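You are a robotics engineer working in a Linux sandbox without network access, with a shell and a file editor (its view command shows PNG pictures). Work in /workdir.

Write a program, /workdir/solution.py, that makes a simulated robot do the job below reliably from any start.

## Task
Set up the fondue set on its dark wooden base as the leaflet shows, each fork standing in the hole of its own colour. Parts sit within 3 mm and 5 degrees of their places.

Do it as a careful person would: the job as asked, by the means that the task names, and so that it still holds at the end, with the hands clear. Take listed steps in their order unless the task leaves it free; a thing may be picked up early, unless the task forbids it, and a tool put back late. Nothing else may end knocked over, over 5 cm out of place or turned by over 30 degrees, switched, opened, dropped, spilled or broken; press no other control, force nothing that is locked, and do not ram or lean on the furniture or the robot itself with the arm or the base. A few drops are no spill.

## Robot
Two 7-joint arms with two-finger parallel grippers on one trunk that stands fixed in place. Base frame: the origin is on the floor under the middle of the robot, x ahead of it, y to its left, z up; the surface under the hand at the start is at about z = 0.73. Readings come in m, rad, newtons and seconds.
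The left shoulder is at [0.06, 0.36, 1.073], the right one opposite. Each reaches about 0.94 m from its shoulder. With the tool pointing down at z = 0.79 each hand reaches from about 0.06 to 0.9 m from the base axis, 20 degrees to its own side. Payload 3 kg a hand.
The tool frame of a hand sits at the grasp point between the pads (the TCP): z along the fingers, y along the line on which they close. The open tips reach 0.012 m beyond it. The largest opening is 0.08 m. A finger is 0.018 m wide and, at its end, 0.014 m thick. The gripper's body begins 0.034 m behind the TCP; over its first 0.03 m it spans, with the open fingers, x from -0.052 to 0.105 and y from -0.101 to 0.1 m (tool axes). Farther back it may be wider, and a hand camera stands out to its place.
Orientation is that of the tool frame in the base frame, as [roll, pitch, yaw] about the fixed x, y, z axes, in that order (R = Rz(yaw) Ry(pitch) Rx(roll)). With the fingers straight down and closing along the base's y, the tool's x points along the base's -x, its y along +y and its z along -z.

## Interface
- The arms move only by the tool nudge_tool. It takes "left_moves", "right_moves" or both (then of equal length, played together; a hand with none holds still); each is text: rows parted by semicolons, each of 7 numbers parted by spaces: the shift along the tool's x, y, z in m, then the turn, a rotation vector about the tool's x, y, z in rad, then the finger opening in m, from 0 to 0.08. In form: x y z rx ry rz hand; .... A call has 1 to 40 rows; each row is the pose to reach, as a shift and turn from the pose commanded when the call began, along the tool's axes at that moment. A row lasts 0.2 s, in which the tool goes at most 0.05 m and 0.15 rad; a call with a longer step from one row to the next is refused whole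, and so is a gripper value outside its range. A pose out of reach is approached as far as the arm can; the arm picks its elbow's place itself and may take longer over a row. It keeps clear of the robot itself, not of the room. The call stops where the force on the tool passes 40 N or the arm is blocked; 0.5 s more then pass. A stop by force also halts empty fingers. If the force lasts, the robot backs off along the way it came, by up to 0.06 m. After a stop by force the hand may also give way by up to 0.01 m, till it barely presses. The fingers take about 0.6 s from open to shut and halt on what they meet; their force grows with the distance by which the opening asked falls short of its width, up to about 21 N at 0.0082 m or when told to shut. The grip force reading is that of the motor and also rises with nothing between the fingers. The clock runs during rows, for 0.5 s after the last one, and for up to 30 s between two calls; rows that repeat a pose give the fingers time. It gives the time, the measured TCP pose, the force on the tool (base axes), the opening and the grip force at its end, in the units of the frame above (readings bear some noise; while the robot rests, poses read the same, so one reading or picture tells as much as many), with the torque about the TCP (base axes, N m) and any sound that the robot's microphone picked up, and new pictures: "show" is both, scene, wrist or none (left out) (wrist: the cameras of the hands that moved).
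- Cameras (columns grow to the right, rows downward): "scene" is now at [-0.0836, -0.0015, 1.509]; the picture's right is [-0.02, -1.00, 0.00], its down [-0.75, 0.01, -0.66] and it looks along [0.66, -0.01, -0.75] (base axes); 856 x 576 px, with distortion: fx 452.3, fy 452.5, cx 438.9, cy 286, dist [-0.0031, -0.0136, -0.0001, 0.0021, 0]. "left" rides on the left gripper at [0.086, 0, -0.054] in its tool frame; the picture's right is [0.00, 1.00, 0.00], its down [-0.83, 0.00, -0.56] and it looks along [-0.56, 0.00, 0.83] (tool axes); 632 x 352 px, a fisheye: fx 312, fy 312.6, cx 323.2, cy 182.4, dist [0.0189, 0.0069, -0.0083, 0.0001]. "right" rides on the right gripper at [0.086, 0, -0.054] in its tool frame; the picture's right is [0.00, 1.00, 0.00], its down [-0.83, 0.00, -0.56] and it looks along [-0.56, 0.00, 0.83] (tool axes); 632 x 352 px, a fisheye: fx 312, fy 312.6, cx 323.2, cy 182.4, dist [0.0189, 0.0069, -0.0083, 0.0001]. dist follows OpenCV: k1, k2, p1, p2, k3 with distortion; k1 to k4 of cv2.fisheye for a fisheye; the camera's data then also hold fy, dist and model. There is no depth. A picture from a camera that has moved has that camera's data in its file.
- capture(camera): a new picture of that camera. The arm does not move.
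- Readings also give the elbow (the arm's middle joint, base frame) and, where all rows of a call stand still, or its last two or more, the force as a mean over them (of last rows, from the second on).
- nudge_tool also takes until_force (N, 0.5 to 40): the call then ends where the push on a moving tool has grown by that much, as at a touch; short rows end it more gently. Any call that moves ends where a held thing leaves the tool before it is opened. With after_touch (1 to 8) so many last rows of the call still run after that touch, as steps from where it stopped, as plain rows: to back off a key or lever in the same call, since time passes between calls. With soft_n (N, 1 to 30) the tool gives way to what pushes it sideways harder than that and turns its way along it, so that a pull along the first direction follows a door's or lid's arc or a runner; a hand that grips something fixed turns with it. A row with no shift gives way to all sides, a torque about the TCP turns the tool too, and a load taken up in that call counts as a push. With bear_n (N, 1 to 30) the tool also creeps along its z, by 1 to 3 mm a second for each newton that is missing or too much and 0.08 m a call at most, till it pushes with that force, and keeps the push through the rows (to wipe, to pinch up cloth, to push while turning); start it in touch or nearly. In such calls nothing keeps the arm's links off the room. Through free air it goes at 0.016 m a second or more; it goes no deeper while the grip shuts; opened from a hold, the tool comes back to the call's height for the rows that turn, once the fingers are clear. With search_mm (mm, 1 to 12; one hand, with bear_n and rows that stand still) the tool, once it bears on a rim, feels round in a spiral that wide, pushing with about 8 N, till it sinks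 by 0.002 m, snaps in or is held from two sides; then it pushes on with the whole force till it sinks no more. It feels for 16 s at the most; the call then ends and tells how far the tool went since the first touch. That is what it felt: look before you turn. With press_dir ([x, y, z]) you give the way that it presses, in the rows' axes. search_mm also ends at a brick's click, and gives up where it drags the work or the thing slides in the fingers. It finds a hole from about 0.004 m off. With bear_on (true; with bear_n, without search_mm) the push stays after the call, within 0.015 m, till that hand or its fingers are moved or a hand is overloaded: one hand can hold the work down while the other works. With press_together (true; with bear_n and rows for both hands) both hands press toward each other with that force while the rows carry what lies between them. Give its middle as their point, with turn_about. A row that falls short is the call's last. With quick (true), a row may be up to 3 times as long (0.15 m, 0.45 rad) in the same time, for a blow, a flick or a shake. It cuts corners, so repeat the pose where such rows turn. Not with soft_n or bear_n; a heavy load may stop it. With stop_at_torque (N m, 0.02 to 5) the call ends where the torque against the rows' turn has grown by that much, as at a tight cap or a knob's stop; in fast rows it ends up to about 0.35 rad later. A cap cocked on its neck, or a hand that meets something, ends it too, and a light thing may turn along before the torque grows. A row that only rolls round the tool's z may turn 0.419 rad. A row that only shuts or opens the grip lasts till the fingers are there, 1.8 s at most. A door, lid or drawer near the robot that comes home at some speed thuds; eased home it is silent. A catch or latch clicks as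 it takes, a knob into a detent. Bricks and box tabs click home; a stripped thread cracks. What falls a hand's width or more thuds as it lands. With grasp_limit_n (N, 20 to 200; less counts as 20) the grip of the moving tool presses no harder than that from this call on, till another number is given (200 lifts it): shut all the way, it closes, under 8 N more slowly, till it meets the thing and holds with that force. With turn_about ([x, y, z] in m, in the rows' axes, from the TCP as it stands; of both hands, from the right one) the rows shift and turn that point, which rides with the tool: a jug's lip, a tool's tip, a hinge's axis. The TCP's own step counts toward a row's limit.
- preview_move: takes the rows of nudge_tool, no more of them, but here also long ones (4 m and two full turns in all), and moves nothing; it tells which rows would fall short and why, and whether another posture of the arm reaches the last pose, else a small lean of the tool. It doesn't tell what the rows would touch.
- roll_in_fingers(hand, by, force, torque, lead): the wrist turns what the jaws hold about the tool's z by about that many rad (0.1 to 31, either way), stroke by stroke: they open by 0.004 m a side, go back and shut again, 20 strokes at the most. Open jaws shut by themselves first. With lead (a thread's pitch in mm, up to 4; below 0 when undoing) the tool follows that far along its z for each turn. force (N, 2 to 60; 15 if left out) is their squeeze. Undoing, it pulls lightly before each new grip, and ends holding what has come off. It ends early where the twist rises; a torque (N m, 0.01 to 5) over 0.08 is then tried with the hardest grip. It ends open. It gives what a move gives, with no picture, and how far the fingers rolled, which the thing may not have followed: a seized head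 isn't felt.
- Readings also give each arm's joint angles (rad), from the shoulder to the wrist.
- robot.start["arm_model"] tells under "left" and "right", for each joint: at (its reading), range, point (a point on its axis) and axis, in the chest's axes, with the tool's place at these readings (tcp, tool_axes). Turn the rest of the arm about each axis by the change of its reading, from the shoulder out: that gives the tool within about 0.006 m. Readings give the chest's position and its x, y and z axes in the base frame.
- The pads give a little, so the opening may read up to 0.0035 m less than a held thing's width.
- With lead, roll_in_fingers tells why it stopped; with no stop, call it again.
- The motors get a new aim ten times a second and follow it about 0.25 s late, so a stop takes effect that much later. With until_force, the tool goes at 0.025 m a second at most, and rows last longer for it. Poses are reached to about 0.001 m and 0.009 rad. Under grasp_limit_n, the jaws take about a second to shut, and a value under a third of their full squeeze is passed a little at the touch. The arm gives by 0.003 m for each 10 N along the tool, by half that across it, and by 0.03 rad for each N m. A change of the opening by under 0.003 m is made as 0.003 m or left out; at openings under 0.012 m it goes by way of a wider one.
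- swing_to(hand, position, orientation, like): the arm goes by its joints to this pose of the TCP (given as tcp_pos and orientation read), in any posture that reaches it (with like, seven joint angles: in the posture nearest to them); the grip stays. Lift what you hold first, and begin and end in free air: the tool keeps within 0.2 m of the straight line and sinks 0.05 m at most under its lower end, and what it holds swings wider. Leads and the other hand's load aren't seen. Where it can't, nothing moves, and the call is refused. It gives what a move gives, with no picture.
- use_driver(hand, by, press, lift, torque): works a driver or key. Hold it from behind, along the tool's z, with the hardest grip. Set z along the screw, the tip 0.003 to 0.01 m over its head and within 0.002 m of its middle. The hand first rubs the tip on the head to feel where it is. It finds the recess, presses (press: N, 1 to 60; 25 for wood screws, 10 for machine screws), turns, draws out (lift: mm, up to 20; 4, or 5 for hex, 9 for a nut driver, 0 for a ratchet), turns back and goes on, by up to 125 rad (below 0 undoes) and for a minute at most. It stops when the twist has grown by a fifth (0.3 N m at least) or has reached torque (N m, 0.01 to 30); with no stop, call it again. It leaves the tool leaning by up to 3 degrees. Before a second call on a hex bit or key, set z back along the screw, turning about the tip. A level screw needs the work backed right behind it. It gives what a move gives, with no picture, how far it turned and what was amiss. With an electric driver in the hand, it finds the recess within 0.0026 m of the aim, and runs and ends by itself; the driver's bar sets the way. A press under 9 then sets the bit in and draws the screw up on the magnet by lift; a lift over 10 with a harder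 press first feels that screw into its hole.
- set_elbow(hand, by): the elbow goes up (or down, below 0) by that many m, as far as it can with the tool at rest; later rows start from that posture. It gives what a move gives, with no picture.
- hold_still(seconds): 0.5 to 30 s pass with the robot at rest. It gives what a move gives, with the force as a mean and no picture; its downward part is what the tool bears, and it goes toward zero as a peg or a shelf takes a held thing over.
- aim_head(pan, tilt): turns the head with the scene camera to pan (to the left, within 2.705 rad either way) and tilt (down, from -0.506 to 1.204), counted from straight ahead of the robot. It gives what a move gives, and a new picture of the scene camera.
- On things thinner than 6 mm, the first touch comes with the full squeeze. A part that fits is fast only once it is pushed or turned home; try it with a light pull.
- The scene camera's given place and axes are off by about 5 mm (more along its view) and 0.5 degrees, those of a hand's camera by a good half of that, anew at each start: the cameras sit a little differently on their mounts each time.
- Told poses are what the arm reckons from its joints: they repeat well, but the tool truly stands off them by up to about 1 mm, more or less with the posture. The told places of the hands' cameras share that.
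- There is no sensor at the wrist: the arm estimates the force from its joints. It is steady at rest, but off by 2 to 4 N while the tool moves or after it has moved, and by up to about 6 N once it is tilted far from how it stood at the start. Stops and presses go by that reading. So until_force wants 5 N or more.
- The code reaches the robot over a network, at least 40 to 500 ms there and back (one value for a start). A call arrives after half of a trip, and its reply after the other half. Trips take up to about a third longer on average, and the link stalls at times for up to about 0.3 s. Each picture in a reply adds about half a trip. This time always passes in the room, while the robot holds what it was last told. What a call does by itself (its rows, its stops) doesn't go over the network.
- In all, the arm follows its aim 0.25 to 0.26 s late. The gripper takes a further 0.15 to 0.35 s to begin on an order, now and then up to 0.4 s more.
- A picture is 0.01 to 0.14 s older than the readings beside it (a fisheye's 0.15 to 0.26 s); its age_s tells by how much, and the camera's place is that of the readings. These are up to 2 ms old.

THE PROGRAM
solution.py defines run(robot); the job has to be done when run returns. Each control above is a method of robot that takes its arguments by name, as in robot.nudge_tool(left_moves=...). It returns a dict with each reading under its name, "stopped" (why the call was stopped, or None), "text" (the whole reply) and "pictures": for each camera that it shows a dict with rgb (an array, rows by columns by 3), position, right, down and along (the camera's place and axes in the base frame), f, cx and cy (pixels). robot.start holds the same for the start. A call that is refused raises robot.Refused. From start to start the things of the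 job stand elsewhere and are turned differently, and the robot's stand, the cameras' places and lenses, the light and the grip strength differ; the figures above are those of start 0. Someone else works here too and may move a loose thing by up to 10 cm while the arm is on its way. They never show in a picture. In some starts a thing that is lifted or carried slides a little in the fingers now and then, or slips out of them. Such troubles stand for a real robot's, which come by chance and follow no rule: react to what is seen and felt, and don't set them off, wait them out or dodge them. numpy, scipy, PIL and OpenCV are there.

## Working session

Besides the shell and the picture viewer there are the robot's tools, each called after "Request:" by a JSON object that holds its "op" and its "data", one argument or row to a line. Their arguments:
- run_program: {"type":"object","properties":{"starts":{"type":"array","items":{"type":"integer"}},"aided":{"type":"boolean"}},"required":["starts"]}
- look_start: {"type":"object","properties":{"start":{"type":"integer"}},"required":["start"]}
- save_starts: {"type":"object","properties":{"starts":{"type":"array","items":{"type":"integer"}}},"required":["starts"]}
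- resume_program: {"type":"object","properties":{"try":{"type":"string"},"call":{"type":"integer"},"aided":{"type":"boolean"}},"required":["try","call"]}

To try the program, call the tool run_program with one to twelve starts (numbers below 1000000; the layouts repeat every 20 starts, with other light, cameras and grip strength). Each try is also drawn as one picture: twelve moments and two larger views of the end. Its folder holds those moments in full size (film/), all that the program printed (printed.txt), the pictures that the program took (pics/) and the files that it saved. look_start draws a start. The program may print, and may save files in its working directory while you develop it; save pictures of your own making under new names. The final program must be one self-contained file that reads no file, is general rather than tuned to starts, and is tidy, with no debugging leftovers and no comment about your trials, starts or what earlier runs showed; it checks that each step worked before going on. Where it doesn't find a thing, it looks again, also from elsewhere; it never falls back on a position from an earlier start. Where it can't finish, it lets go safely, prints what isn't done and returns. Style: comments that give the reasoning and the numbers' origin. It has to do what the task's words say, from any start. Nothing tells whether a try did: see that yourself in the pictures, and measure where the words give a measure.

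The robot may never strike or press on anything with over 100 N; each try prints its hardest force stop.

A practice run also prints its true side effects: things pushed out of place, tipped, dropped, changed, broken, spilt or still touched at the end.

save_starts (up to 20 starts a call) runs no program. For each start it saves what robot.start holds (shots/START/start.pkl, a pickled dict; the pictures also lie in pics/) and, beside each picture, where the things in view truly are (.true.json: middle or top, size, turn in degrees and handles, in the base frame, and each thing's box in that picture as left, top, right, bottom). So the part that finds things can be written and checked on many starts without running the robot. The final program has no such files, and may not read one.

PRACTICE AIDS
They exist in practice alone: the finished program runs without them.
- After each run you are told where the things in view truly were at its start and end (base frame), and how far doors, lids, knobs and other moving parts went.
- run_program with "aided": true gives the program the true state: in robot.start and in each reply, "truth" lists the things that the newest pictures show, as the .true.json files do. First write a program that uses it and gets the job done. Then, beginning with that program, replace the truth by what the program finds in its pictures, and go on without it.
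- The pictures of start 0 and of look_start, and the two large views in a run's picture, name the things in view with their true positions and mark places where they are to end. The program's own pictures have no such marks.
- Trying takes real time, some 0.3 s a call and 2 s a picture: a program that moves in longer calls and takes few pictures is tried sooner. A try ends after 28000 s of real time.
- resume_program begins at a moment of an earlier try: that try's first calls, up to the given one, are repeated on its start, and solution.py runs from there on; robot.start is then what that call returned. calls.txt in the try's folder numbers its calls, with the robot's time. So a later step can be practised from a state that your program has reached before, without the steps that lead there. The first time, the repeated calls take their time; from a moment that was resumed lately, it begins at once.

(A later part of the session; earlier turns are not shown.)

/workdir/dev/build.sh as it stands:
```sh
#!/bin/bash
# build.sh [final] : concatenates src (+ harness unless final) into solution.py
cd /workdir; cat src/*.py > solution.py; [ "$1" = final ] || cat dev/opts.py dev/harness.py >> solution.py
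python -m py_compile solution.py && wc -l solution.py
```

```bash
cd /workdir; cat dev/opts.py; wc -l src/* solution.py; ls runs | tail -5
```

```text
OPTS=dict(cap=800)
   492 src/10_core.py
   314 src/20_space.py
   444 src/30_kit.py
   409 src/40_table.py
   302 src/50_moves.py
   670 src/60_job.py
  2825 solution.py
  5456 total
041_start511
041_start512
041_start515
041_start516
042_start416
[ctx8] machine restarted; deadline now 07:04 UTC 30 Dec
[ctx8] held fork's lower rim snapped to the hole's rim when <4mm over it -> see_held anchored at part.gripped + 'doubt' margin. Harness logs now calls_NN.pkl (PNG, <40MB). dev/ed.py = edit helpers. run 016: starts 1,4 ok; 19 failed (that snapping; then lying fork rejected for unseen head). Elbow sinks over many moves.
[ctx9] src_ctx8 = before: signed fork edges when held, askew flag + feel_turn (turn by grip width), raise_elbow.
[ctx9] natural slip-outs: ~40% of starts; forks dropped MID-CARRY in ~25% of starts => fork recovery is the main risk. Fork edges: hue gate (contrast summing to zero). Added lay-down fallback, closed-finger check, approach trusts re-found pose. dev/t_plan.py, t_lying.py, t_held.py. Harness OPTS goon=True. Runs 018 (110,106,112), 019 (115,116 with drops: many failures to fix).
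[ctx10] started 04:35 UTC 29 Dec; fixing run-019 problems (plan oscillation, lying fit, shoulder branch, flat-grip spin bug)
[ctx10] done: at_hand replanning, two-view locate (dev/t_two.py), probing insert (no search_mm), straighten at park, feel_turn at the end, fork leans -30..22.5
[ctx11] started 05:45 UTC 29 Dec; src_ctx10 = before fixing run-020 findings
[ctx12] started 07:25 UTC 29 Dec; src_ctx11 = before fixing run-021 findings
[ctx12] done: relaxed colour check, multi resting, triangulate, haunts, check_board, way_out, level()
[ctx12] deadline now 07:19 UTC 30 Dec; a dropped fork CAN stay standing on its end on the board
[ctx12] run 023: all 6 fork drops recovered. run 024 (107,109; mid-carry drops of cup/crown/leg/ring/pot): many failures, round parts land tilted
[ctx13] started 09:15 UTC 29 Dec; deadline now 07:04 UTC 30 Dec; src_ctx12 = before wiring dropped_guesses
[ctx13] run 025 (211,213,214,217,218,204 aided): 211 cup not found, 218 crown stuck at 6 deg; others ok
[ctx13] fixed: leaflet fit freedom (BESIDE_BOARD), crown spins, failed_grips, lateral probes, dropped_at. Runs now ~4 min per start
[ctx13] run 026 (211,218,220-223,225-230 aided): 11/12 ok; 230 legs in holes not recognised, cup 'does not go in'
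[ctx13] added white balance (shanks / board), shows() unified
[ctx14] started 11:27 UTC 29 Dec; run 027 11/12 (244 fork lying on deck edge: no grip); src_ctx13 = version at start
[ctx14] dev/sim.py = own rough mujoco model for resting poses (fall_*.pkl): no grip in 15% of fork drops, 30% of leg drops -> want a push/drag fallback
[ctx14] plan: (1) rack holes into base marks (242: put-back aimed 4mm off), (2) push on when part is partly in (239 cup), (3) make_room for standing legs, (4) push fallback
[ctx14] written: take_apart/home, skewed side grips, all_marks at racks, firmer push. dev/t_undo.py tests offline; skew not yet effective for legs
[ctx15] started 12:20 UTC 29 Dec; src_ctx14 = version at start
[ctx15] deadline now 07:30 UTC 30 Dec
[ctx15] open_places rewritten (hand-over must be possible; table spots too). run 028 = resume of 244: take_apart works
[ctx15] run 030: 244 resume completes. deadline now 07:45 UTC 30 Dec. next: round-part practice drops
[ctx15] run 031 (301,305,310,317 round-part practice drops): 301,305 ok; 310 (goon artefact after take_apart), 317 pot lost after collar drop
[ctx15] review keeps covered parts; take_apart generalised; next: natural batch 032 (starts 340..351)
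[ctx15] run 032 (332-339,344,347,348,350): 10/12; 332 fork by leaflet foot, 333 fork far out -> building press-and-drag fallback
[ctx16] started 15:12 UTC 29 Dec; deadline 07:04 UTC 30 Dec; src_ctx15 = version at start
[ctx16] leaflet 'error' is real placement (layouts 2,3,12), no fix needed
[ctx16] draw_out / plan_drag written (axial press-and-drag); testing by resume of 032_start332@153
[ctx16] drag works roughly (edge contact slips/rolls), 332 recovered 3/3 (runs 033-035). next: tidy, unaided baseline 1000..1011 with final build
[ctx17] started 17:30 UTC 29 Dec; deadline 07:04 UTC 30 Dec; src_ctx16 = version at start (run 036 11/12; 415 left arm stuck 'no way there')
[ctx17] park never refuses (least_ease), nearer arm for lying rods, small dihedral keeps depth; run 037 = resume of 415 ok
[ctx17] run 038 (404,408,410,413,414,416,417,418,424,432,435,439): 10/12; 416 & 439 leg slipped, lies between leg rack and base -> no grip; 413 force stop #93; collar misfit 1.0 in 413, 435
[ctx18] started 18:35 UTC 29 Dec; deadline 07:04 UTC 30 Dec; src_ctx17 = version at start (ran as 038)
[ctx18] tight side opening, exact battens, shared open places, jammed skew grips (SIDE_LIFT); dev/t_chain.py POOL 'range' go = offline recovery chains (pools leg, fork, leg_rack, fork_rack); 416 still NONE (collar+standing leg+rack)
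[ctx18] runs 039/040 (resume 439): ok; jam grip works but shoves board (~13 N) -> check_board after side grips/drags; next natural batch 041 (500..511)
[ctx18] run 041 (500-503,505-507,509,511,512,515,516): 11/12; 511 fork between rails not recovered
[ctx18] open places verified by plan_handing; slanted drags; run 042 (resume 416) recovered. next natural batch 043
```

```bash
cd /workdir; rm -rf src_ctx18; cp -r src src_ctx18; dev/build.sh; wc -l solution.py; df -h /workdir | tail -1
```

```text
2825 solution.py
2825 solution.py
/dev/vda        252G   12G   70G  15% /
```

Request:
{"op": "run_program", "data": {
  "starts": [511,504,508,510,513,514,517,518,519,600,601,602],
  "aided": true
}}

```text
start 511: the program ran to its end; ended at 656 s after 195 calls; force stops 0; side effects: none; picture: runs/043_start511/film.png
truly, at the start (base frame, m): burner cup middle [0.447, -0.037, 0.754], turned -92.0 degrees; burner crown middle [0.525, -0.07, 0.751], turned 90.0 degrees; stand leg middle [0.515, -0.15, 0.786], turned 90.0 degrees; stand leg middle [0.515, -0.195, 0.786], turned 90.0 degrees; stand leg middle [0.515, -0.24, 0.786], turned 90.0 degrees; pot ring middle [0.695, -0.43, 0.751], turned 90.0 degrees; cheese pot middle [0.731, 0.224, 0.779], turned -77.0 degrees; splash collar middle [0.537, -0.35, 0.751], turned 90.0 degrees; fondue fork middle [0.525, 0.253, 0.836], turned 90.0 degrees; fondue fork middle [0.525, 0.127, 0.836], turned 90.0 degrees; fondue fork middle [0.525, 0.295, 0.836], turned 90.0 degrees; fondue fork middle [0.525, 0.085, 0.836], turned 90.0 degrees; fondue fork middle [0.525, 0.211, 0.836], turned 90.0 degrees; fondue fork middle [0.525, 0.169, 0.836], turned 90.0 degrees; fondue base middle [0.677, -0.1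, 0.761], turned 90.0 degrees; fondue parts board middle [0.615, -0.1, 0.749], turned 90.0 degrees
truly, at the end (base frame, m): burner cup middle [0.677, -0.099, 0.767], turned -32.0 degrees; burner crown middle [0.677, -0.099, 0.79], turned 91.0 degrees; stand leg middle [0.707, -0.151, 0.794], turned 91.0 degrees; stand leg middle [0.618, -0.1, 0.794], turned 98.0 degrees; pot ring middle [0.677, -0.101, 0.833], turned -150.0 degrees; cheese pot middle [0.677, -0.1, 0.871], turned -90.0 degrees; splash collar middle [0.677, -0.101, 0.915], turned 95.0 degrees; fondue fork middle [0.727, -0.227, 0.846], turned 90.0 degrees; fondue fork middle [0.677, -0.227, 0.846], turned 90.0 degrees; fondue fork middle [0.627, -0.227, 0.846], turned -89.0 degrees; fondue fork middle [0.727, 0.027, 0.846], turned 90.0 degrees; fondue fork middle [0.677, 0.027, 0.846], turned 90.0 degrees; fondue fork middle [0.627, 0.027, 0.846], turned 90.0 degrees; teal t-shirt middle [0.418, 0.578, 0.752], its own corners (two of the hem, then the upper outer ends) [[0.376, 0.598, 0.731], [0.411, 0.564, 0.752], [0.334, 0.645, 0.733], [0.386, 0.504, 0.731]], the middle of its top edge [0.518, 0.656, 0.734], 24% lying open; fondue leaflet middle [0.35, -0.3, 0.863], turned 90.0 degrees
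 TROUBLES  misfits cu0.3 cr0.3 le0.1 le0.0 le0.1 ri0.4 po0.3 co0.3 fo0.5 fo0.6 fo0.1 fo0.3 fo0.4 fo0.0 []

start 504: the program ran to its end; ended at 873 s after 241 calls; force stops 0; side effects: none; picture: runs/043_start504/film.png
truly, at the start (base frame, m): burner cup middle [0.713, 0.04, 0.757], turned -103.0 degrees; burner crown middle [0.809, -0.124, 0.747], turned 44.0 degrees; stand leg middle [0.735, 0.1, 0.786], turned -90.0 degrees; stand leg middle [0.735, 0.145, 0.786], turned -90.0 degrees; stand leg middle [0.735, 0.19, 0.786], turned -90.0 degrees; pot ring middle [0.555, 0.38, 0.751], turned -90.0 degrees; cheese pot middle [0.484, -0.259, 0.779], turned -173.0 degrees; splash collar middle [0.713, 0.3, 0.751], turned -90.0 degrees; fondue fork middle [0.725, -0.303, 0.836], turned -90.0 degrees; fondue fork middle [0.725, -0.177, 0.836], turned -90.0 degrees; fondue fork middle [0.725, -0.345, 0.836], turned -90.0 degrees; fondue fork middle [0.725, -0.135, 0.836], turned -90.0 degrees; fondue fork middle [0.725, -0.261, 0.836], turned -90.0 degrees; fondue fork middle [0.725, -0.219, 0.836], turned -90.0 degrees; fondue base middle [0.573, 0.05, 0.761], turned -90.0 degrees; fondue parts board middle [0.635, 0.05, 0.749], turned -90.0 degrees
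truly, at the end (base frame, m): burner cup middle [0.573, 0.05, 0.767], turned 10.0 degrees; stand leg middle [0.544, -0.001, 0.794], turned -112.0 degrees; stand leg middle [0.543, 0.101, 0.794], turned -1.0 degrees; pot ring middle [0.573, 0.05, 0.833], turned 150.0 degrees; cheese pot middle [0.573, 0.05, 0.871], turned -90.0 degrees; splash collar middle [0.573, 0.051, 0.915], turned -111.0 degrees; fondue fork middle [0.523, 0.177, 0.846], turned -90.0 degrees; fondue fork middle [0.573, 0.177, 0.846], turned -90.0 degrees; fondue fork middle [0.623, 0.177, 0.846], turned -90.0 degrees; fondue fork middle [0.523, -0.077, 0.846], turned -90.0 degrees; fondue fork middle [0.573, -0.077, 0.846], turned -90.0 degrees; fondue fork middle [0.623, -0.077, 0.846], turned -90.0 degrees; serviette middle [0.39, -0.723, 0.747], its own corners [[0.393, -0.654, 0.733], [0.321, -0.71, 0.731], [0.37, -0.859, 0.731], [0.47, -0.72, 0.731]], 34% lying open
 TROUBLES  misfits cu0.4 cr0.2 le0.1 le0.1 le0.2 ri0.2 po0.2 co0.7 fo0.4 fo0.1 fo0.4 fo0.5 fo0.2 fo0.2 []

start 508: the program ran to its end; ended at 791 s after 232 calls; force stops 0; side effects: none; picture: runs/043_start508/film.png
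truly, at the start (base frame, m): burner cup middle [0.53, -0.008, 0.748], turned -167.0 degrees; burner crown middle [0.554, 0.149, 0.75], turned -169.0 degrees; stand leg middle [0.615, -0.15, 0.786], turned 90.0 degrees; stand leg middle [0.615, -0.195, 0.786], turned 90.0 degrees; stand leg middle [0.615, -0.24, 0.786], turned 90.0 degrees; pot ring middle [0.795, -0.43, 0.751], turned 90.0 degrees; cheese pot middle [0.755, 0.278, 0.779], turned -171.0 degrees; splash collar middle [0.637, -0.35, 0.751], turned 90.0 degrees; fondue fork middle [0.625, 0.253, 0.836], turned 90.0 degrees; fondue fork middle [0.625, 0.127, 0.836], turned 90.0 degrees; fondue fork middle [0.625, 0.295, 0.836], turned 90.0 degrees; fondue fork middle [0.625, 0.085, 0.836], turned 90.0 degrees; fondue fork middle [0.625, 0.211, 0.836], turned 90.0 degrees; fondue fork middle [0.625, 0.169, 0.836], turned 90.0 degrees; fondue leaflet middle [0.45, -0.3, 0.863], turned 90.0 degrees; peg middle [0.455, 0.255, 0.738], turned -175.0 degrees
truly, at the end (base frame, m): burner cup middle [0.777, -0.1, 0.767], turned 87.0 degrees; burner crown middle [0.777, -0.101, 0.79], turned -151.0 degrees; stand leg middle [0.807, -0.049, 0.794], turned -119.0 degrees; stand leg middle [0.806, -0.151, 0.794], turned -178.0 degrees; stand leg middle [0.718, -0.1, 0.794], turned 99.0 degrees; pot ring middle [0.777, -0.099, 0.833], turned -150.0 degrees; cheese pot middle [0.776, -0.099, 0.871], turned -90.0 degrees; splash collar middle [0.776, -0.1, 0.915], turned 67.0 degrees; fondue fork middle [0.827, -0.227, 0.846], turned 90.0 degrees; fondue fork middle [0.777, -0.227, 0.846], turned 90.0 degrees; fondue fork middle [0.727, -0.227, 0.846], turned 90.0 degrees; fondue fork middle [0.827, 0.027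, 0.846], turned -90.0 degrees; fondue fork middle [0.777, 0.027, 0.846], turned -91.0 degrees; fondue fork middle [0.727, 0.027, 0.846], turned 90.0 degrees; teal t-shirt middle [0.518, 0.578, 0.752], its own corners (two of the hem, then the upper outer ends) [[0.476, 0.598, 0.731], [0.511, 0.564, 0.752], [0.434, 0.645, 0.733], [0.486, 0.504, 0.731]], the middle of its top edge [0.618, 0.656, 0.734], 24% lying open; fondue leaflet middle [0.45, -0.3, 0.863], turned 90.0 degrees
 TROUBLES  misfits cu0.4 cr0.4 le0.3 le0.2 le0.3 ri0.3 po0.4 co0.1 fo0.4 fo0.4 fo0.3 fo0.5 fo0.6 fo0.4 []

start 510: the program ran to its end; ended at 744 s after 207 calls; force stops 0; side effects: none; picture: runs/043_start510/film.png
truly, at the start (base frame, m): burner cup middle [0.547, -0.032, 0.754], turned -19.0 degrees; burner crown middle [0.625, -0.12, 0.751], turned 90.0 degrees; stand leg middle [0.615, -0.2, 0.786], turned 90.0 degrees; stand leg middle [0.615, -0.245, 0.786], turned 90.0 degrees; stand leg middle [0.615, -0.29, 0.786], turned 90.0 degrees; pot ring middle [0.795, -0.48, 0.751], turned 90.0 degrees; cheese pot middle [0.784, 0.103, 0.779], turned 75.0 degrees; splash collar middle [0.637, -0.4, 0.751], turned 90.0 degrees; fondue fork middle [0.625, 0.203, 0.836], turned 90.0 degrees; fondue fork middle [0.625, 0.077, 0.836], turned 90.0 degrees; fondue fork middle [0.625, 0.245, 0.836], turned 90.0 degrees; fondue fork middle [0.625, 0.035, 0.836], turned 90.0 degrees; fondue fork middle [0.625, 0.161, 0.836], turned 90.0 degrees; fondue fork middle [0.625, 0.119, 0.836], turned 90.0 degrees; fondue leaflet middle [0.45, -0.35, 0.863], turned 90.0 degrees; fondue parts board middle [0.715, -0.15, 0.749], turned 90.0 degrees
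truly, at the end (base frame, m): burner cup middle [0.777, -0.15, 0.767], turned 34.0 degrees; burner crown middle [0.777, -0.15, 0.79], turned 120.0 degrees; stand leg middle [0.807, -0.099, 0.794], turned -165.0 degrees; stand leg middle [0.806, -0.201, 0.794], turned 150.0 degrees; stand leg middle [0.718, -0.15, 0.794], turned 76.0 degrees; pot ring middle [0.778, -0.15, 0.833], turned -151.0 degrees; cheese pot middle [0.778, -0.149, 0.871], turned 90.0 degrees; splash collar middle [0.778, -0.149, 0.915], turned 119.0 degrees; fondue fork middle [0.827, -0.276, 0.846], turned 90.0 degrees; fondue fork middle [0.777, -0.276, 0.846], turned 90.0 degrees; fondue fork middle [0.727, -0.276, 0.846], turned 90.0 degrees; fondue fork middle [0.827, -0.023, 0.846], turned 90.0 degrees; fondue fork middle [0.777, -0.023, 0.846], turned 90.0 degrees; fondue fork middle [0.727, -0.023, 0.846], turned 90.0 degrees; teal t-shirt middle [0.518, 0.528, 0.752], its own corners (two of the hem, then the upper outer ends) [[0.476, 0.548, 0.731], [0.511, 0.514, 0.752], [0.434, 0.595, 0.733], [0.486, 0.454, 0.731]], the middle of its top edge [0.617, 0.606, 0.734], 24% lying open; fondue leaflet middle [0.45, -0.35, 0.863], turned 90.0 degrees
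 TROUBLES  misfits cu0.4 cr0.2 le0.2 le0.2 le0.3 ri0.3 po0.6 co0.6 fo0.5 fo0.5 fo0.7 fo0.6 fo0.5 fo0.2 []

start 513: the program ran to its end; ended at 670 s after 201 calls; force stops 0; side effects: none; picture: runs/043_start513/film.png
truly, at the start (base frame, m): burner cup middle [0.467, 0.183, 0.757], turned -133.0 degrees; burner crown middle [0.438, 0.014, 0.747], turned 125.0 degrees; stand leg middle [0.515, -0.1, 0.786], turned 90.0 degrees; stand leg middle [0.515, -0.145, 0.786], turned 90.0 degrees; stand leg middle [0.515, -0.19, 0.786], turned 90.0 degrees; pot ring middle [0.695, -0.38, 0.751], turned 90.0 degrees; cheese pot middle [0.715, 0.303, 0.779], turned 54.0 degrees; splash collar middle [0.537, -0.3, 0.751], turned 90.0 degrees; fondue fork middle [0.525, 0.303, 0.836], turned 90.0 degrees; fondue fork middle [0.525, 0.177, 0.836], turned 90.0 degrees; fondue fork middle [0.525, 0.345, 0.836], turned 90.0 degrees; fondue fork middle [0.525, 0.135, 0.836], turned 90.0 degrees; fondue fork middle [0.525, 0.261, 0.836], turned 90.0 degrees; fondue fork middle [0.525, 0.219, 0.836], turned 90.0 degrees; peg middle [0.355, 0.305, 0.738], turned -175.0 degrees; peg middle [0.36, 0.25, 0.738], turned 174.0 degrees
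truly, at the end (base frame, m): burner cup middle [0.677, -0.05, 0.767], turned -150.0 degrees; burner crown middle [0.676, -0.05, 0.79], turned 60.0 degrees; stand leg middle [0.706, -0.101, 0.794], turned 82.0 degrees; stand leg middle [0.618, -0.05, 0.794], turned 90.0 degrees; pot ring middle [0.676, -0.051, 0.833], turned -150.0 degrees; cheese pot middle [0.677, -0.05, 0.871], turned 90.0 degrees; splash collar middle [0.676, -0.051, 0.915], turned 119.0 degrees; fondue fork middle [0.726, -0.177, 0.846], turned 90.0 degrees; fondue fork middle [0.676, -0.177, 0.846], turned 90.0 degrees; fondue fork middle [0.626, -0.177, 0.846], turned -90.0 degrees; fondue fork middle [0.727, 0.077, 0.846], turned 90.0 degrees; fondue fork middle [0.677, 0.077, 0.846], turned 90.0 degrees; fondue fork middle [0.627, 0.077, 0.846], turned 90.0 degrees; teal t-shirt middle [0.418, 0.628, 0.752], its own corners (two of the hem, then the upper outer ends) [[0.376, 0.648, 0.731], [0.411, 0.614, 0.752], [0.334, 0.695, 0.733], [0.386, 0.554, 0.731]], the middle of its top edge [0.517, 0.706, 0.734], 24% lying open
 TROUBLES  misfits cu0.3 cr0.2 le0.1 le0.1 le0.1 ri0.1 po0.2 co0.5 fo0.3 fo0.4 fo0.1 fo0.2 fo0.1 fo0.1 []

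start 514: the program ran to its end; ended at 671 s after 208 calls; force stops 0; side effects: none; picture: runs/043_start514/film.png
truly, at the start (base frame, m): burner cup middle [0.59, -0.081, 0.757], turned 36.0 degrees; burner crown middle [0.48, -0.016, 0.742], turned 96.0 degrees; stand leg middle [0.565, -0.15, 0.786], turned 90.0 degrees; stand leg middle [0.565, -0.195, 0.786], turned 90.0 degrees; stand leg middle [0.565, -0.24, 0.786], turned 90.0 degrees; pot ring middle [0.745, -0.43, 0.751], turned 90.0 degrees; cheese pot middle [0.803, 0.189, 0.779], turned 26.0 degrees; splash collar middle [0.587, -0.35, 0.751], turned 90.0 degrees; fondue fork middle [0.575, 0.253, 0.836], turned 90.0 degrees; fondue fork middle [0.575, 0.127, 0.836], turned 90.0 degrees; fondue fork middle [0.575, 0.295, 0.836], turned 90.0 degrees; fondue fork middle [0.575, 0.085, 0.836], turned 90.0 degrees; fondue fork middle [0.575, 0.211, 0.836], turned 90.0 degrees; fondue fork middle [0.575, 0.169, 0.836], turned 90.0 degrees; peg middle [0.41, 0.2, 0.738], turned 174.0 degrees; peg middle [0.405, 0.255, 0.738], turned -175.0 degrees
truly, at the end (base frame, m): burner cup middle [0.728, -0.099, 0.767], turned 29.0 degrees; burner crown middle [0.728, -0.099, 0.79], turned 31.0 degrees; stand leg middle [0.757, -0.049, 0.794], turned 173.0 degrees; stand leg middle [0.756, -0.151, 0.794], turned 120.0 degrees; stand leg middle [0.668, -0.1, 0.794], turned 98.0 degrees; pot ring middle [0.727, -0.1, 0.833], turned -150.0 degrees; cheese pot middle [0.728, -0.099, 0.871], turned 90.0 degrees; splash collar middle [0.729, -0.1, 0.915], turned 97.0 degrees; fondue fork middle [0.777, -0.227, 0.846], turned 90.0 degrees; fondue fork middle [0.727, -0.227, 0.846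], turned 90.0 degrees; fondue fork middle [0.677, -0.227, 0.846], turned -90.0 degrees; fondue fork middle [0.777, 0.027, 0.846], turned -90.0 degrees; fondue fork middle [0.727, 0.027, 0.846], turned 90.0 degrees; fondue fork middle [0.677, 0.027, 0.846], turned 90.0 degrees; teal t-shirt middle [0.468, 0.578, 0.752], its own corners (two of the hem, then the upper outer ends) [[0.426, 0.598, 0.731], [0.461, 0.564, 0.752], [0.384, 0.645, 0.733], [0.436, 0.504, 0.731]], the middle of its top edge [0.568, 0.656, 0.734], 24% lying open; fondue leaflet middle [0.4, -0.3, 0.863], turned 90.0 degrees
 TROUBLES  misfits cu0.6 cr0.5 le0.2 le0.3 le0.3 ri0.1 po0.6 co0.9 fo0.4 fo0.2 fo0.3 fo0.2 fo0.1 fo0.1 []

start 517: the program ran to its end; ended at 693 s after 203 calls; force stops 0; side effects: none; picture: runs/043_start517/film.png
truly, at the start (base frame, m): burner cup middle [0.557, -0.079, 0.757], turned 9.0 degrees; burner crown middle [0.439, -0.018, 0.747], turned -55.0 degrees; stand leg middle [0.515, -0.15, 0.786], turned 90.0 degrees; stand leg middle [0.515, -0.195, 0.786], turned 90.0 degrees; stand leg middle [0.515, -0.24, 0.786], turned 90.0 degrees; pot ring middle [0.695, -0.43, 0.751], turned 90.0 degrees; cheese pot middle [0.75, 0.181, 0.779], turned 7.0 degrees; splash collar middle [0.537, -0.35, 0.751], turned 90.0 degrees; fondue fork middle [0.525, 0.253, 0.836], turned 90.0 degrees; fondue fork middle [0.525, 0.127, 0.836], turned 90.0 degrees; fondue fork middle [0.525, 0.295, 0.836], turned 90.0 degrees; fondue fork middle [0.525, 0.085, 0.836], turned 90.0 degrees; fondue fork middle [0.525, 0.211, 0.836], turned 90.0 degrees; fondue fork middle [0.525, 0.169, 0.836], turned 90.0 degrees; fondue leaflet middle [0.35, -0.3, 0.863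], turned 90.0 degrees; fondue base middle [0.677, -0.1, 0.761], turned 90.0 degrees
truly, at the end (base frame, m): burner cup middle [0.677, -0.1, 0.767], turned 7.0 degrees; burner crown middle [0.677, -0.1, 0.79], turned -90.0 degrees; stand leg middle [0.706, -0.152, 0.794], turned 82.0 degrees; stand leg middle [0.618, -0.1, 0.794], turned 99.0 degrees; pot ring middle [0.677, -0.1, 0.833], turned -150.0 degrees; cheese pot middle [0.677, -0.099, 0.871], turned 90.0 degrees; splash collar middle [0.678, -0.099, 0.915], turned 105.0 degrees; fondue fork middle [0.727, -0.227, 0.846], turned 90.0 degrees; fondue fork middle [0.677, -0.227, 0.846], turned 90.0 degrees; fondue fork middle [0.627, -0.227, 0.846], turned -91.0 degrees; fondue fork middle [0.727, 0.027, 0.846], turned 90.0 degrees; fondue fork middle [0.677, 0.027, 0.846], turned 90.0 degrees; fondue fork middle [0.627, 0.027, 0.846], turned 90.0 degrees; teal t-shirt middle [0.418, 0.578, 0.752], its own corners (two of the hem, then the upper outer ends) [[0.376, 0.598, 0.731], [0.411, 0.564, 0.752], [0.334, 0.645, 0.733], [0.386, 0.504, 0.731]], the middle of its top edge [0.518, 0.656, 0.734], 24% lying open; fondue leaflet middle [0.35, -0.3, 0.863], turned 90.0 degrees
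 TROUBLES  misfits cu0.6 cr0.3 le0.3 le0.3 le0.1 ri0.2 po0.5 co0.4 fo0.3 fo0.5 fo0.2 fo0.2 fo0.2 fo0.1 []

start 518: the program ran to its end; ended at 697 s after 200 calls; force stops 0; side effects: none; picture: runs/043_start518/film.png
truly, at the start (base frame, m): burner cup middle [0.454, 0.238, 0.756], turned 128.0 degrees; burner crown middle [0.497, 0.06, 0.751], turned 149.0 degrees; stand leg middle [0.515, -0.1, 0.786], turned 90.0 degrees; stand leg middle [0.515, -0.145, 0.786], turned 90.0 degrees; stand leg middle [0.515, -0.19, 0.786], turned 90.0 degrees; pot ring middle [0.695, -0.38, 0.751], turned 90.0 degrees; cheese pot middle [0.708, 0.3, 0.779], turned -31.0 degrees; splash collar middle [0.537, -0.3, 0.751], turned 90.0 degrees; fondue fork middle [0.525, 0.303, 0.836], turned 90.0 degrees; fondue fork middle [0.525, 0.177, 0.836], turned 90.0 degrees; fondue fork middle [0.525, 0.345, 0.836], turned 90.0 degrees; fondue fork middle [0.525, 0.135, 0.836], turned 90.0 degrees; fondue fork middle [0.525, 0.261, 0.836], turned 90.0 degrees; fondue fork middle [0.525, 0.219, 0.836], turned 90.0 degrees; fondue leaflet middle [0.35, -0.25, 0.863], turned 90.0 degrees; fondue parts board middle [0.615, -0.05, 0.749], turned 90.0 degrees
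truly, at the end (base frame, m): burner cup middle [0.678, -0.049, 0.767], turned 138.0 degrees; burner crown middle [0.678, -0.05, 0.79], turned 180.0 degrees; stand leg middle [0.706, -0.101, 0.794], turned 82.0 degrees; stand leg middle [0.618, -0.05, 0.794], turned 91.0 degrees; pot ring middle [0.677, -0.049, 0.833], turned -150.0 degrees; cheese pot middle [0.677, -0.05, 0.871], turned -90.0 degrees; splash collar middle [0.679, -0.05, 0.915], turned 95.0 degrees; fondue fork middle [0.727, -0.177, 0.846], turned 90.0 degrees; fondue fork middle [0.677, -0.177, 0.846], turned 90.0 degrees; fondue fork middle [0.627, -0.177, 0.846], turned -90.0 degrees; fondue fork middle [0.727, 0.077, 0.846], turned 90.0 degrees; fondue fork middle [0.677, 0.077, 0.846], turned 90.0 degrees; fondue fork middle [0.627, 0.077, 0.846], turned 90.0 degrees; teal t-shirt middle [0.418, 0.628, 0.752], its own corners (two of the hem, then the upper outer ends) [[0.376, 0.648, 0.731], [0.411, 0.614, 0.752], [0.334, 0.695, 0.733], [0.386, 0.554, 0.731]], the middle of its top edge [0.517, 0.706, 0.734], 24% lying open
 TROUBLES  misfits cu0.3 cr0.3 le0.4 le0.2 le0.3 ri0.2 po0.2 co0.9 fo0.3 fo0.4 fo0.1 fo0.2 fo0.1 fo0.1 []

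start 519: the program ran to its end; ended at 801 s after 240 calls; force stops 0; side effects: none; picture: runs/043_start519/film.png
truly, at the start (base frame, m): burner cup middle [0.586, 0.106, 0.757], turned 97.0 degrees; burner crown middle [0.543, -0.064, 0.751], turned 143.0 degrees; stand leg middle [0.515, -0.15, 0.786], turned 90.0 degrees; stand leg middle [0.515, -0.195, 0.786], turned 90.0 degrees; stand leg middle [0.515, -0.24, 0.786], turned 90.0 degrees; pot ring middle [0.695, -0.43, 0.751], turned 90.0 degrees; cheese pot middle [0.652, 0.262, 0.779], turned -164.0 degrees; splash collar middle [0.537, -0.35, 0.751], turned 90.0 degrees; fondue fork middle [0.525, 0.253, 0.836], turned 90.0 degrees; fondue fork middle [0.525, 0.127, 0.836], turned 90.0 degrees; fondue fork middle [0.525, 0.295, 0.836], turned 90.0 degrees; fondue fork middle [0.525, 0.085, 0.836], turned 90.0 degrees; fondue fork middle [0.525, 0.211, 0.836], turned 90.0 degrees; fondue fork middle [0.525, 0.169, 0.836], turned 90.0 degrees; peg middle [0.355, 0.255, 0.738], turned -175.0 degrees; peg middle [0.36, 0.2, 0.738], turned 174.0 degrees
truly, at the end (base frame, m): burner cup middle [0.677, -0.1, 0.767], turned 105.0 degrees; burner crown middle [0.677, -0.1, 0.79], turned 149.0 degrees; stand leg middle [0.706, -0.049, 0.794], turned 114.0 degrees; stand leg middle [0.707, -0.151, 0.794], turned 91.0 degrees; stand leg middle [0.618, -0.1, 0.794], turned 98.0 degrees; pot ring middle [0.677, -0.099, 0.833], turned -150.0 degrees; cheese pot middle [0.677, -0.1, 0.871], turned 90.0 degrees; splash collar middle [0.678, -0.101, 0.915], turned 98.0 degrees; fondue fork middle [0.727, -0.227, 0.846], turned 90.0 degrees; fondue fork middle [0.677, -0.227,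 0.846], turned 90.0 degrees; fondue fork middle [0.627, -0.227, 0.846], turned 90.0 degrees; fondue fork middle [0.727, 0.027, 0.846], turned 90.0 degrees; fondue fork middle [0.677, 0.027, 0.846], turned 90.0 degrees; fondue fork middle [0.627, 0.027, 0.846], turned 89.0 degrees; teal t-shirt middle [0.418, 0.578, 0.752], its own corners (two of the hem, then the upper outer ends) [[0.376, 0.598, 0.731], [0.411, 0.564, 0.752], [0.334, 0.645, 0.733], [0.386, 0.504, 0.731]], the middle of its top edge [0.518, 0.656, 0.734], 24% lying open
 TROUBLES  misfits cu0.3 cr0.6 le0.2 le0.2 le0.1 ri0.2 po0.2 co0.9 fo0.6 fo0.2 fo0.2 fo0.5 fo0.3 fo0.3 []

start 600: the program ran to its end; ended at 668 s after 196 calls; force stops 0; side effects: none; picture: runs/043_start600/film.png
truly, at the start (base frame, m): burner cup middle [0.447, 0.09, 0.754], turned -26.0 degrees; burner crown middle [0.525, -0.07, 0.751], turned 90.0 degrees; stand leg middle [0.515, -0.15, 0.786], turned 90.0 degrees; stand leg middle [0.515, -0.195, 0.786], turned 90.0 degrees; stand leg middle [0.515, -0.24, 0.786], turned 90.0 degrees; pot ring middle [0.695, -0.43, 0.751], turned 90.0 degrees; cheese pot middle [0.647, 0.211, 0.779], turned -169.0 degrees; splash collar middle [0.537, -0.35, 0.751], turned 90.0 degrees; fondue fork middle [0.525, 0.253, 0.836], turned 90.0 degrees; fondue fork middle [0.525, 0.127, 0.836], turned 90.0 degrees; fondue fork middle [0.525, 0.295, 0.836], turned 90.0 degrees; fondue fork middle [0.525, 0.085, 0.836], turned 90.0 degrees; fondue fork middle [0.525, 0.211, 0.836], turned 90.0 degrees; fondue fork middle [0.525, 0.169, 0.836], turned 90.0 degrees; fondue base middle [0.677, -0.1, 0.761], turned 90.0 degrees; peg middle [0.355, 0.255, 0.738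], turned -175.0 degrees
truly, at the end (base frame, m): burner cup middle [0.676, -0.1, 0.767], turned -32.0 degrees; burner crown middle [0.676, -0.099, 0.79], turned 91.0 degrees; stand leg middle [0.706, -0.152, 0.794], turned 82.0 degrees; stand leg middle [0.618, -0.1, 0.794], turned 98.0 degrees; pot ring middle [0.676, -0.101, 0.833], turned -150.0 degrees; cheese pot middle [0.677, -0.1, 0.871], turned 90.0 degrees; splash collar middle [0.677, -0.1, 0.915], turned 96.0 degrees; fondue fork middle [0.727, -0.227, 0.846], turned 90.0 degrees; fondue fork middle [0.677, -0.227, 0.846], turned 90.0 degrees; fondue fork middle [0.627, -0.227, 0.846], turned -90.0 degrees; fondue fork middle [0.727, 0.027, 0.846], turned 90.0 degrees; fondue fork middle [0.677, 0.027, 0.846], turned 90.0 degrees; fondue fork middle [0.627, 0.027, 0.846], turned 90.0 degrees; teal t-shirt middle [0.418, 0.578, 0.752], its own corners (two of the hem, then the upper outer ends) [[0.376, 0.598, 0.731], [0.411, 0.564, 0.752], [0.334, 0.645, 0.733], [0.386, 0.504, 0.731]], the middle of its top edge [0.518, 0.656, 0.734], 24% lying open; fondue leaflet middle [0.35, -0.3, 0.863], turned 90.0 degrees
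 TROUBLES  misfits cu0.5 cr0.5 le0.2 le0.3 le0.2 ri0.2 po0.1 co0.2 fo0.4 fo0.5 fo0.2 fo0.1 fo0.2 fo0.1 []

start 601: the program ran to its end; ended at 615 s after 184 calls; force stops 0; side effects: none; picture: runs/043_start601/film.png
truly, at the start (base frame, m): burner cup middle [0.485, 0.174, 0.753], turned -177.0 degrees; burner crown middle [0.558, -0.161, 0.751], turned 37.0 degrees; stand leg middle [0.565, -0.25, 0.786], turned 90.0 degrees; stand leg middle [0.565, -0.295, 0.786], turned 90.0 degrees; stand leg middle [0.565, -0.34, 0.786], turned 90.0 degrees; pot ring middle [0.745, -0.53, 0.751], turned 90.0 degrees; cheese pot middle [0.785, 0.111, 0.779], turned 134.0 degrees; splash collar middle [0.587, -0.45, 0.751], turned 90.0 degrees; fondue fork middle [0.575, 0.153, 0.836], turned 90.0 degrees; fondue fork middle [0.575, 0.027, 0.836], turned 90.0 degrees; fondue fork middle [0.575, 0.195, 0.836], turned 90.0 degrees; fondue fork middle [0.575, -0.015, 0.836], turned 90.0 degrees; fondue fork middle [0.575, 0.111, 0.836], turned 90.0 degrees; fondue fork middle [0.575, 0.069, 0.836], turned 90.0 degrees; fondue leaflet middle [0.4, -0.4, 0.863], turned 90.0 degrees; fondue parts board middle [0.665, -0.2, 0.749], turned 90.0 degrees
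truly, at the end (base frame, m): burner cup middle [0.727, -0.199, 0.767], turned -176.0 degrees; burner crown middle [0.726, -0.199, 0.79], turned 0.0 degrees; stand leg middle [0.756, -0.149, 0.794], turned 112.0 degrees; stand leg middle [0.756, -0.251, 0.794], turned 83.0 degrees; stand leg middle [0.668, -0.2, 0.794], turned 95.0 degrees; pot ring middle [0.726, -0.201, 0.833], turned -150.0 degrees; cheese pot middle [0.726, -0.202, 0.871], turned 90.0 degrees; splash collar middle [0.726, -0.201, 0.915], turned 142.0 degrees; fondue fork middle [0.777, -0.327, 0.846], turned 90.0 degrees; fondue fork middle [0.727, -0.327, 0.846], turned 90.0 degrees; fondue fork middle [0.677, -0.327, 0.846], turned 90.0 degrees; fondue fork middle [0.777, -0.073, 0.846], turned 90.0 degrees; fondue fork middle [0.727, -0.073, 0.846], turned 90.0 degrees; fondue fork middle [0.677, -0.073, 0.846], turned 90.0 degrees; fondue leaflet middle [0.4, -0.4, 0.863], turned 90.0 degrees; teal t-shirt middle [0.468, 0.478, 0.752], its own corners (two of the hem, then the upper outer ends) [[0.426, 0.498, 0.731], [0.461, 0.464, 0.752], [0.384, 0.545, 0.733], [0.436, 0.404, 0.731]], the middle of its top edge [0.568, 0.556, 0.734], 24% lying open
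 TROUBLES  misfits cu0.4 cr0.6 le0.3 le0.3 le0.2 ri0.3 po0.7 co0.3 fo0.3 fo0.5 fo0.2 fo0.3 fo0.2 fo0.1 []

start 602: the program ran to its end; ended at 634 s after 197 calls; force stops 0; side effects: none; picture: runs/043_start602/film.png
truly, at the start (base frame, m): burner cup middle [0.517, 0.054, 0.757], turned -14.0 degrees; burner crown middle [0.493, -0.062, 0.747], turned -62.0 degrees; stand leg middle [0.565, -0.2, 0.786], turned 90.0 degrees; stand leg middle [0.565, -0.245, 0.786], turned 90.0 degrees; stand leg middle [0.565, -0.29, 0.786], turned 90.0 degrees; pot ring middle [0.745, -0.48, 0.751], turned 90.0 degrees; cheese pot middle [0.737, 0.11, 0.779], turned 102.0 degrees; splash collar middle [0.587, -0.4, 0.751], turned 90.0 degrees; fondue fork middle [0.575, 0.203, 0.836], turned 90.0 degrees; fondue fork middle [0.575, 0.077, 0.836], turned 90.0 degrees; fondue fork middle [0.575, 0.245, 0.836], turned 90.0 degrees; fondue fork middle [0.575, 0.035, 0.836], turned 90.0 degrees; fondue fork middle [0.575, 0.161, 0.836], turned 90.0 degrees; fondue fork middle [0.575, 0.119, 0.836], turned 90.0 degrees; fondue parts board middle [0.665, -0.15, 0.749], turned 90.0 degrees; fondue base middle [0.727, -0.15, 0.761], turned 90.0 degrees
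truly, at the end (base frame, m): burner cup middle [0.726, -0.15, 0.767], turned -28.0 degrees; burner crown middle [0.727, -0.15, 0.79], turned -120.0 degrees; stand leg middle [0.757, -0.099, 0.794], turned 151.0 degrees; stand leg middle [0.757, -0.201, 0.794], turned 99.0 degrees; stand leg middle [0.668, -0.15, 0.794], turned 98.0 degrees; pot ring middle [0.727, -0.15, 0.833], turned -150.0 degrees; cheese pot middle [0.727, -0.15, 0.871], turned 90.0 degrees; splash collar middle [0.726, -0.151, 0.915], turned 114.0 degrees; fondue fork middle [0.777, -0.276, 0.846], turned 90.0 degrees; fondue fork middle [0.727, -0.277, 0.846], turned 90.0 degrees; fondue fork middle [0.677, -0.276, 0.846], turned 90.0 degrees; fondue fork middle [0.777, -0.022, 0.846], turned 90.0 degrees; fondue fork middle [0.727, -0.022, 0.846], turned 90.0 degrees; fondue fork middle [0.677, -0.023, 0.846], turned 90.0 degrees; teal t-shirt middle [0.468, 0.528, 0.752], its own corners (two of the hem, then the upper outer ends) [[0.426, 0.548, 0.731], [0.461, 0.514, 0.752], [0.384, 0.595, 0.733], [0.436, 0.454, 0.731]], the middle of its top edge [0.567, 0.606, 0.734], 24% lying open; fondue leaflet middle [0.398, -0.364, 0.863], turned 90.0 degrees
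 TROUBLES  misfits cu0.2 cr0.4 le0.2 le0.1 le0.1 ri0.3 po0.3 co0.3 fo0.5 fo0.4 fo0.4 fo0.4 fo0.2 fo0.1 []
```

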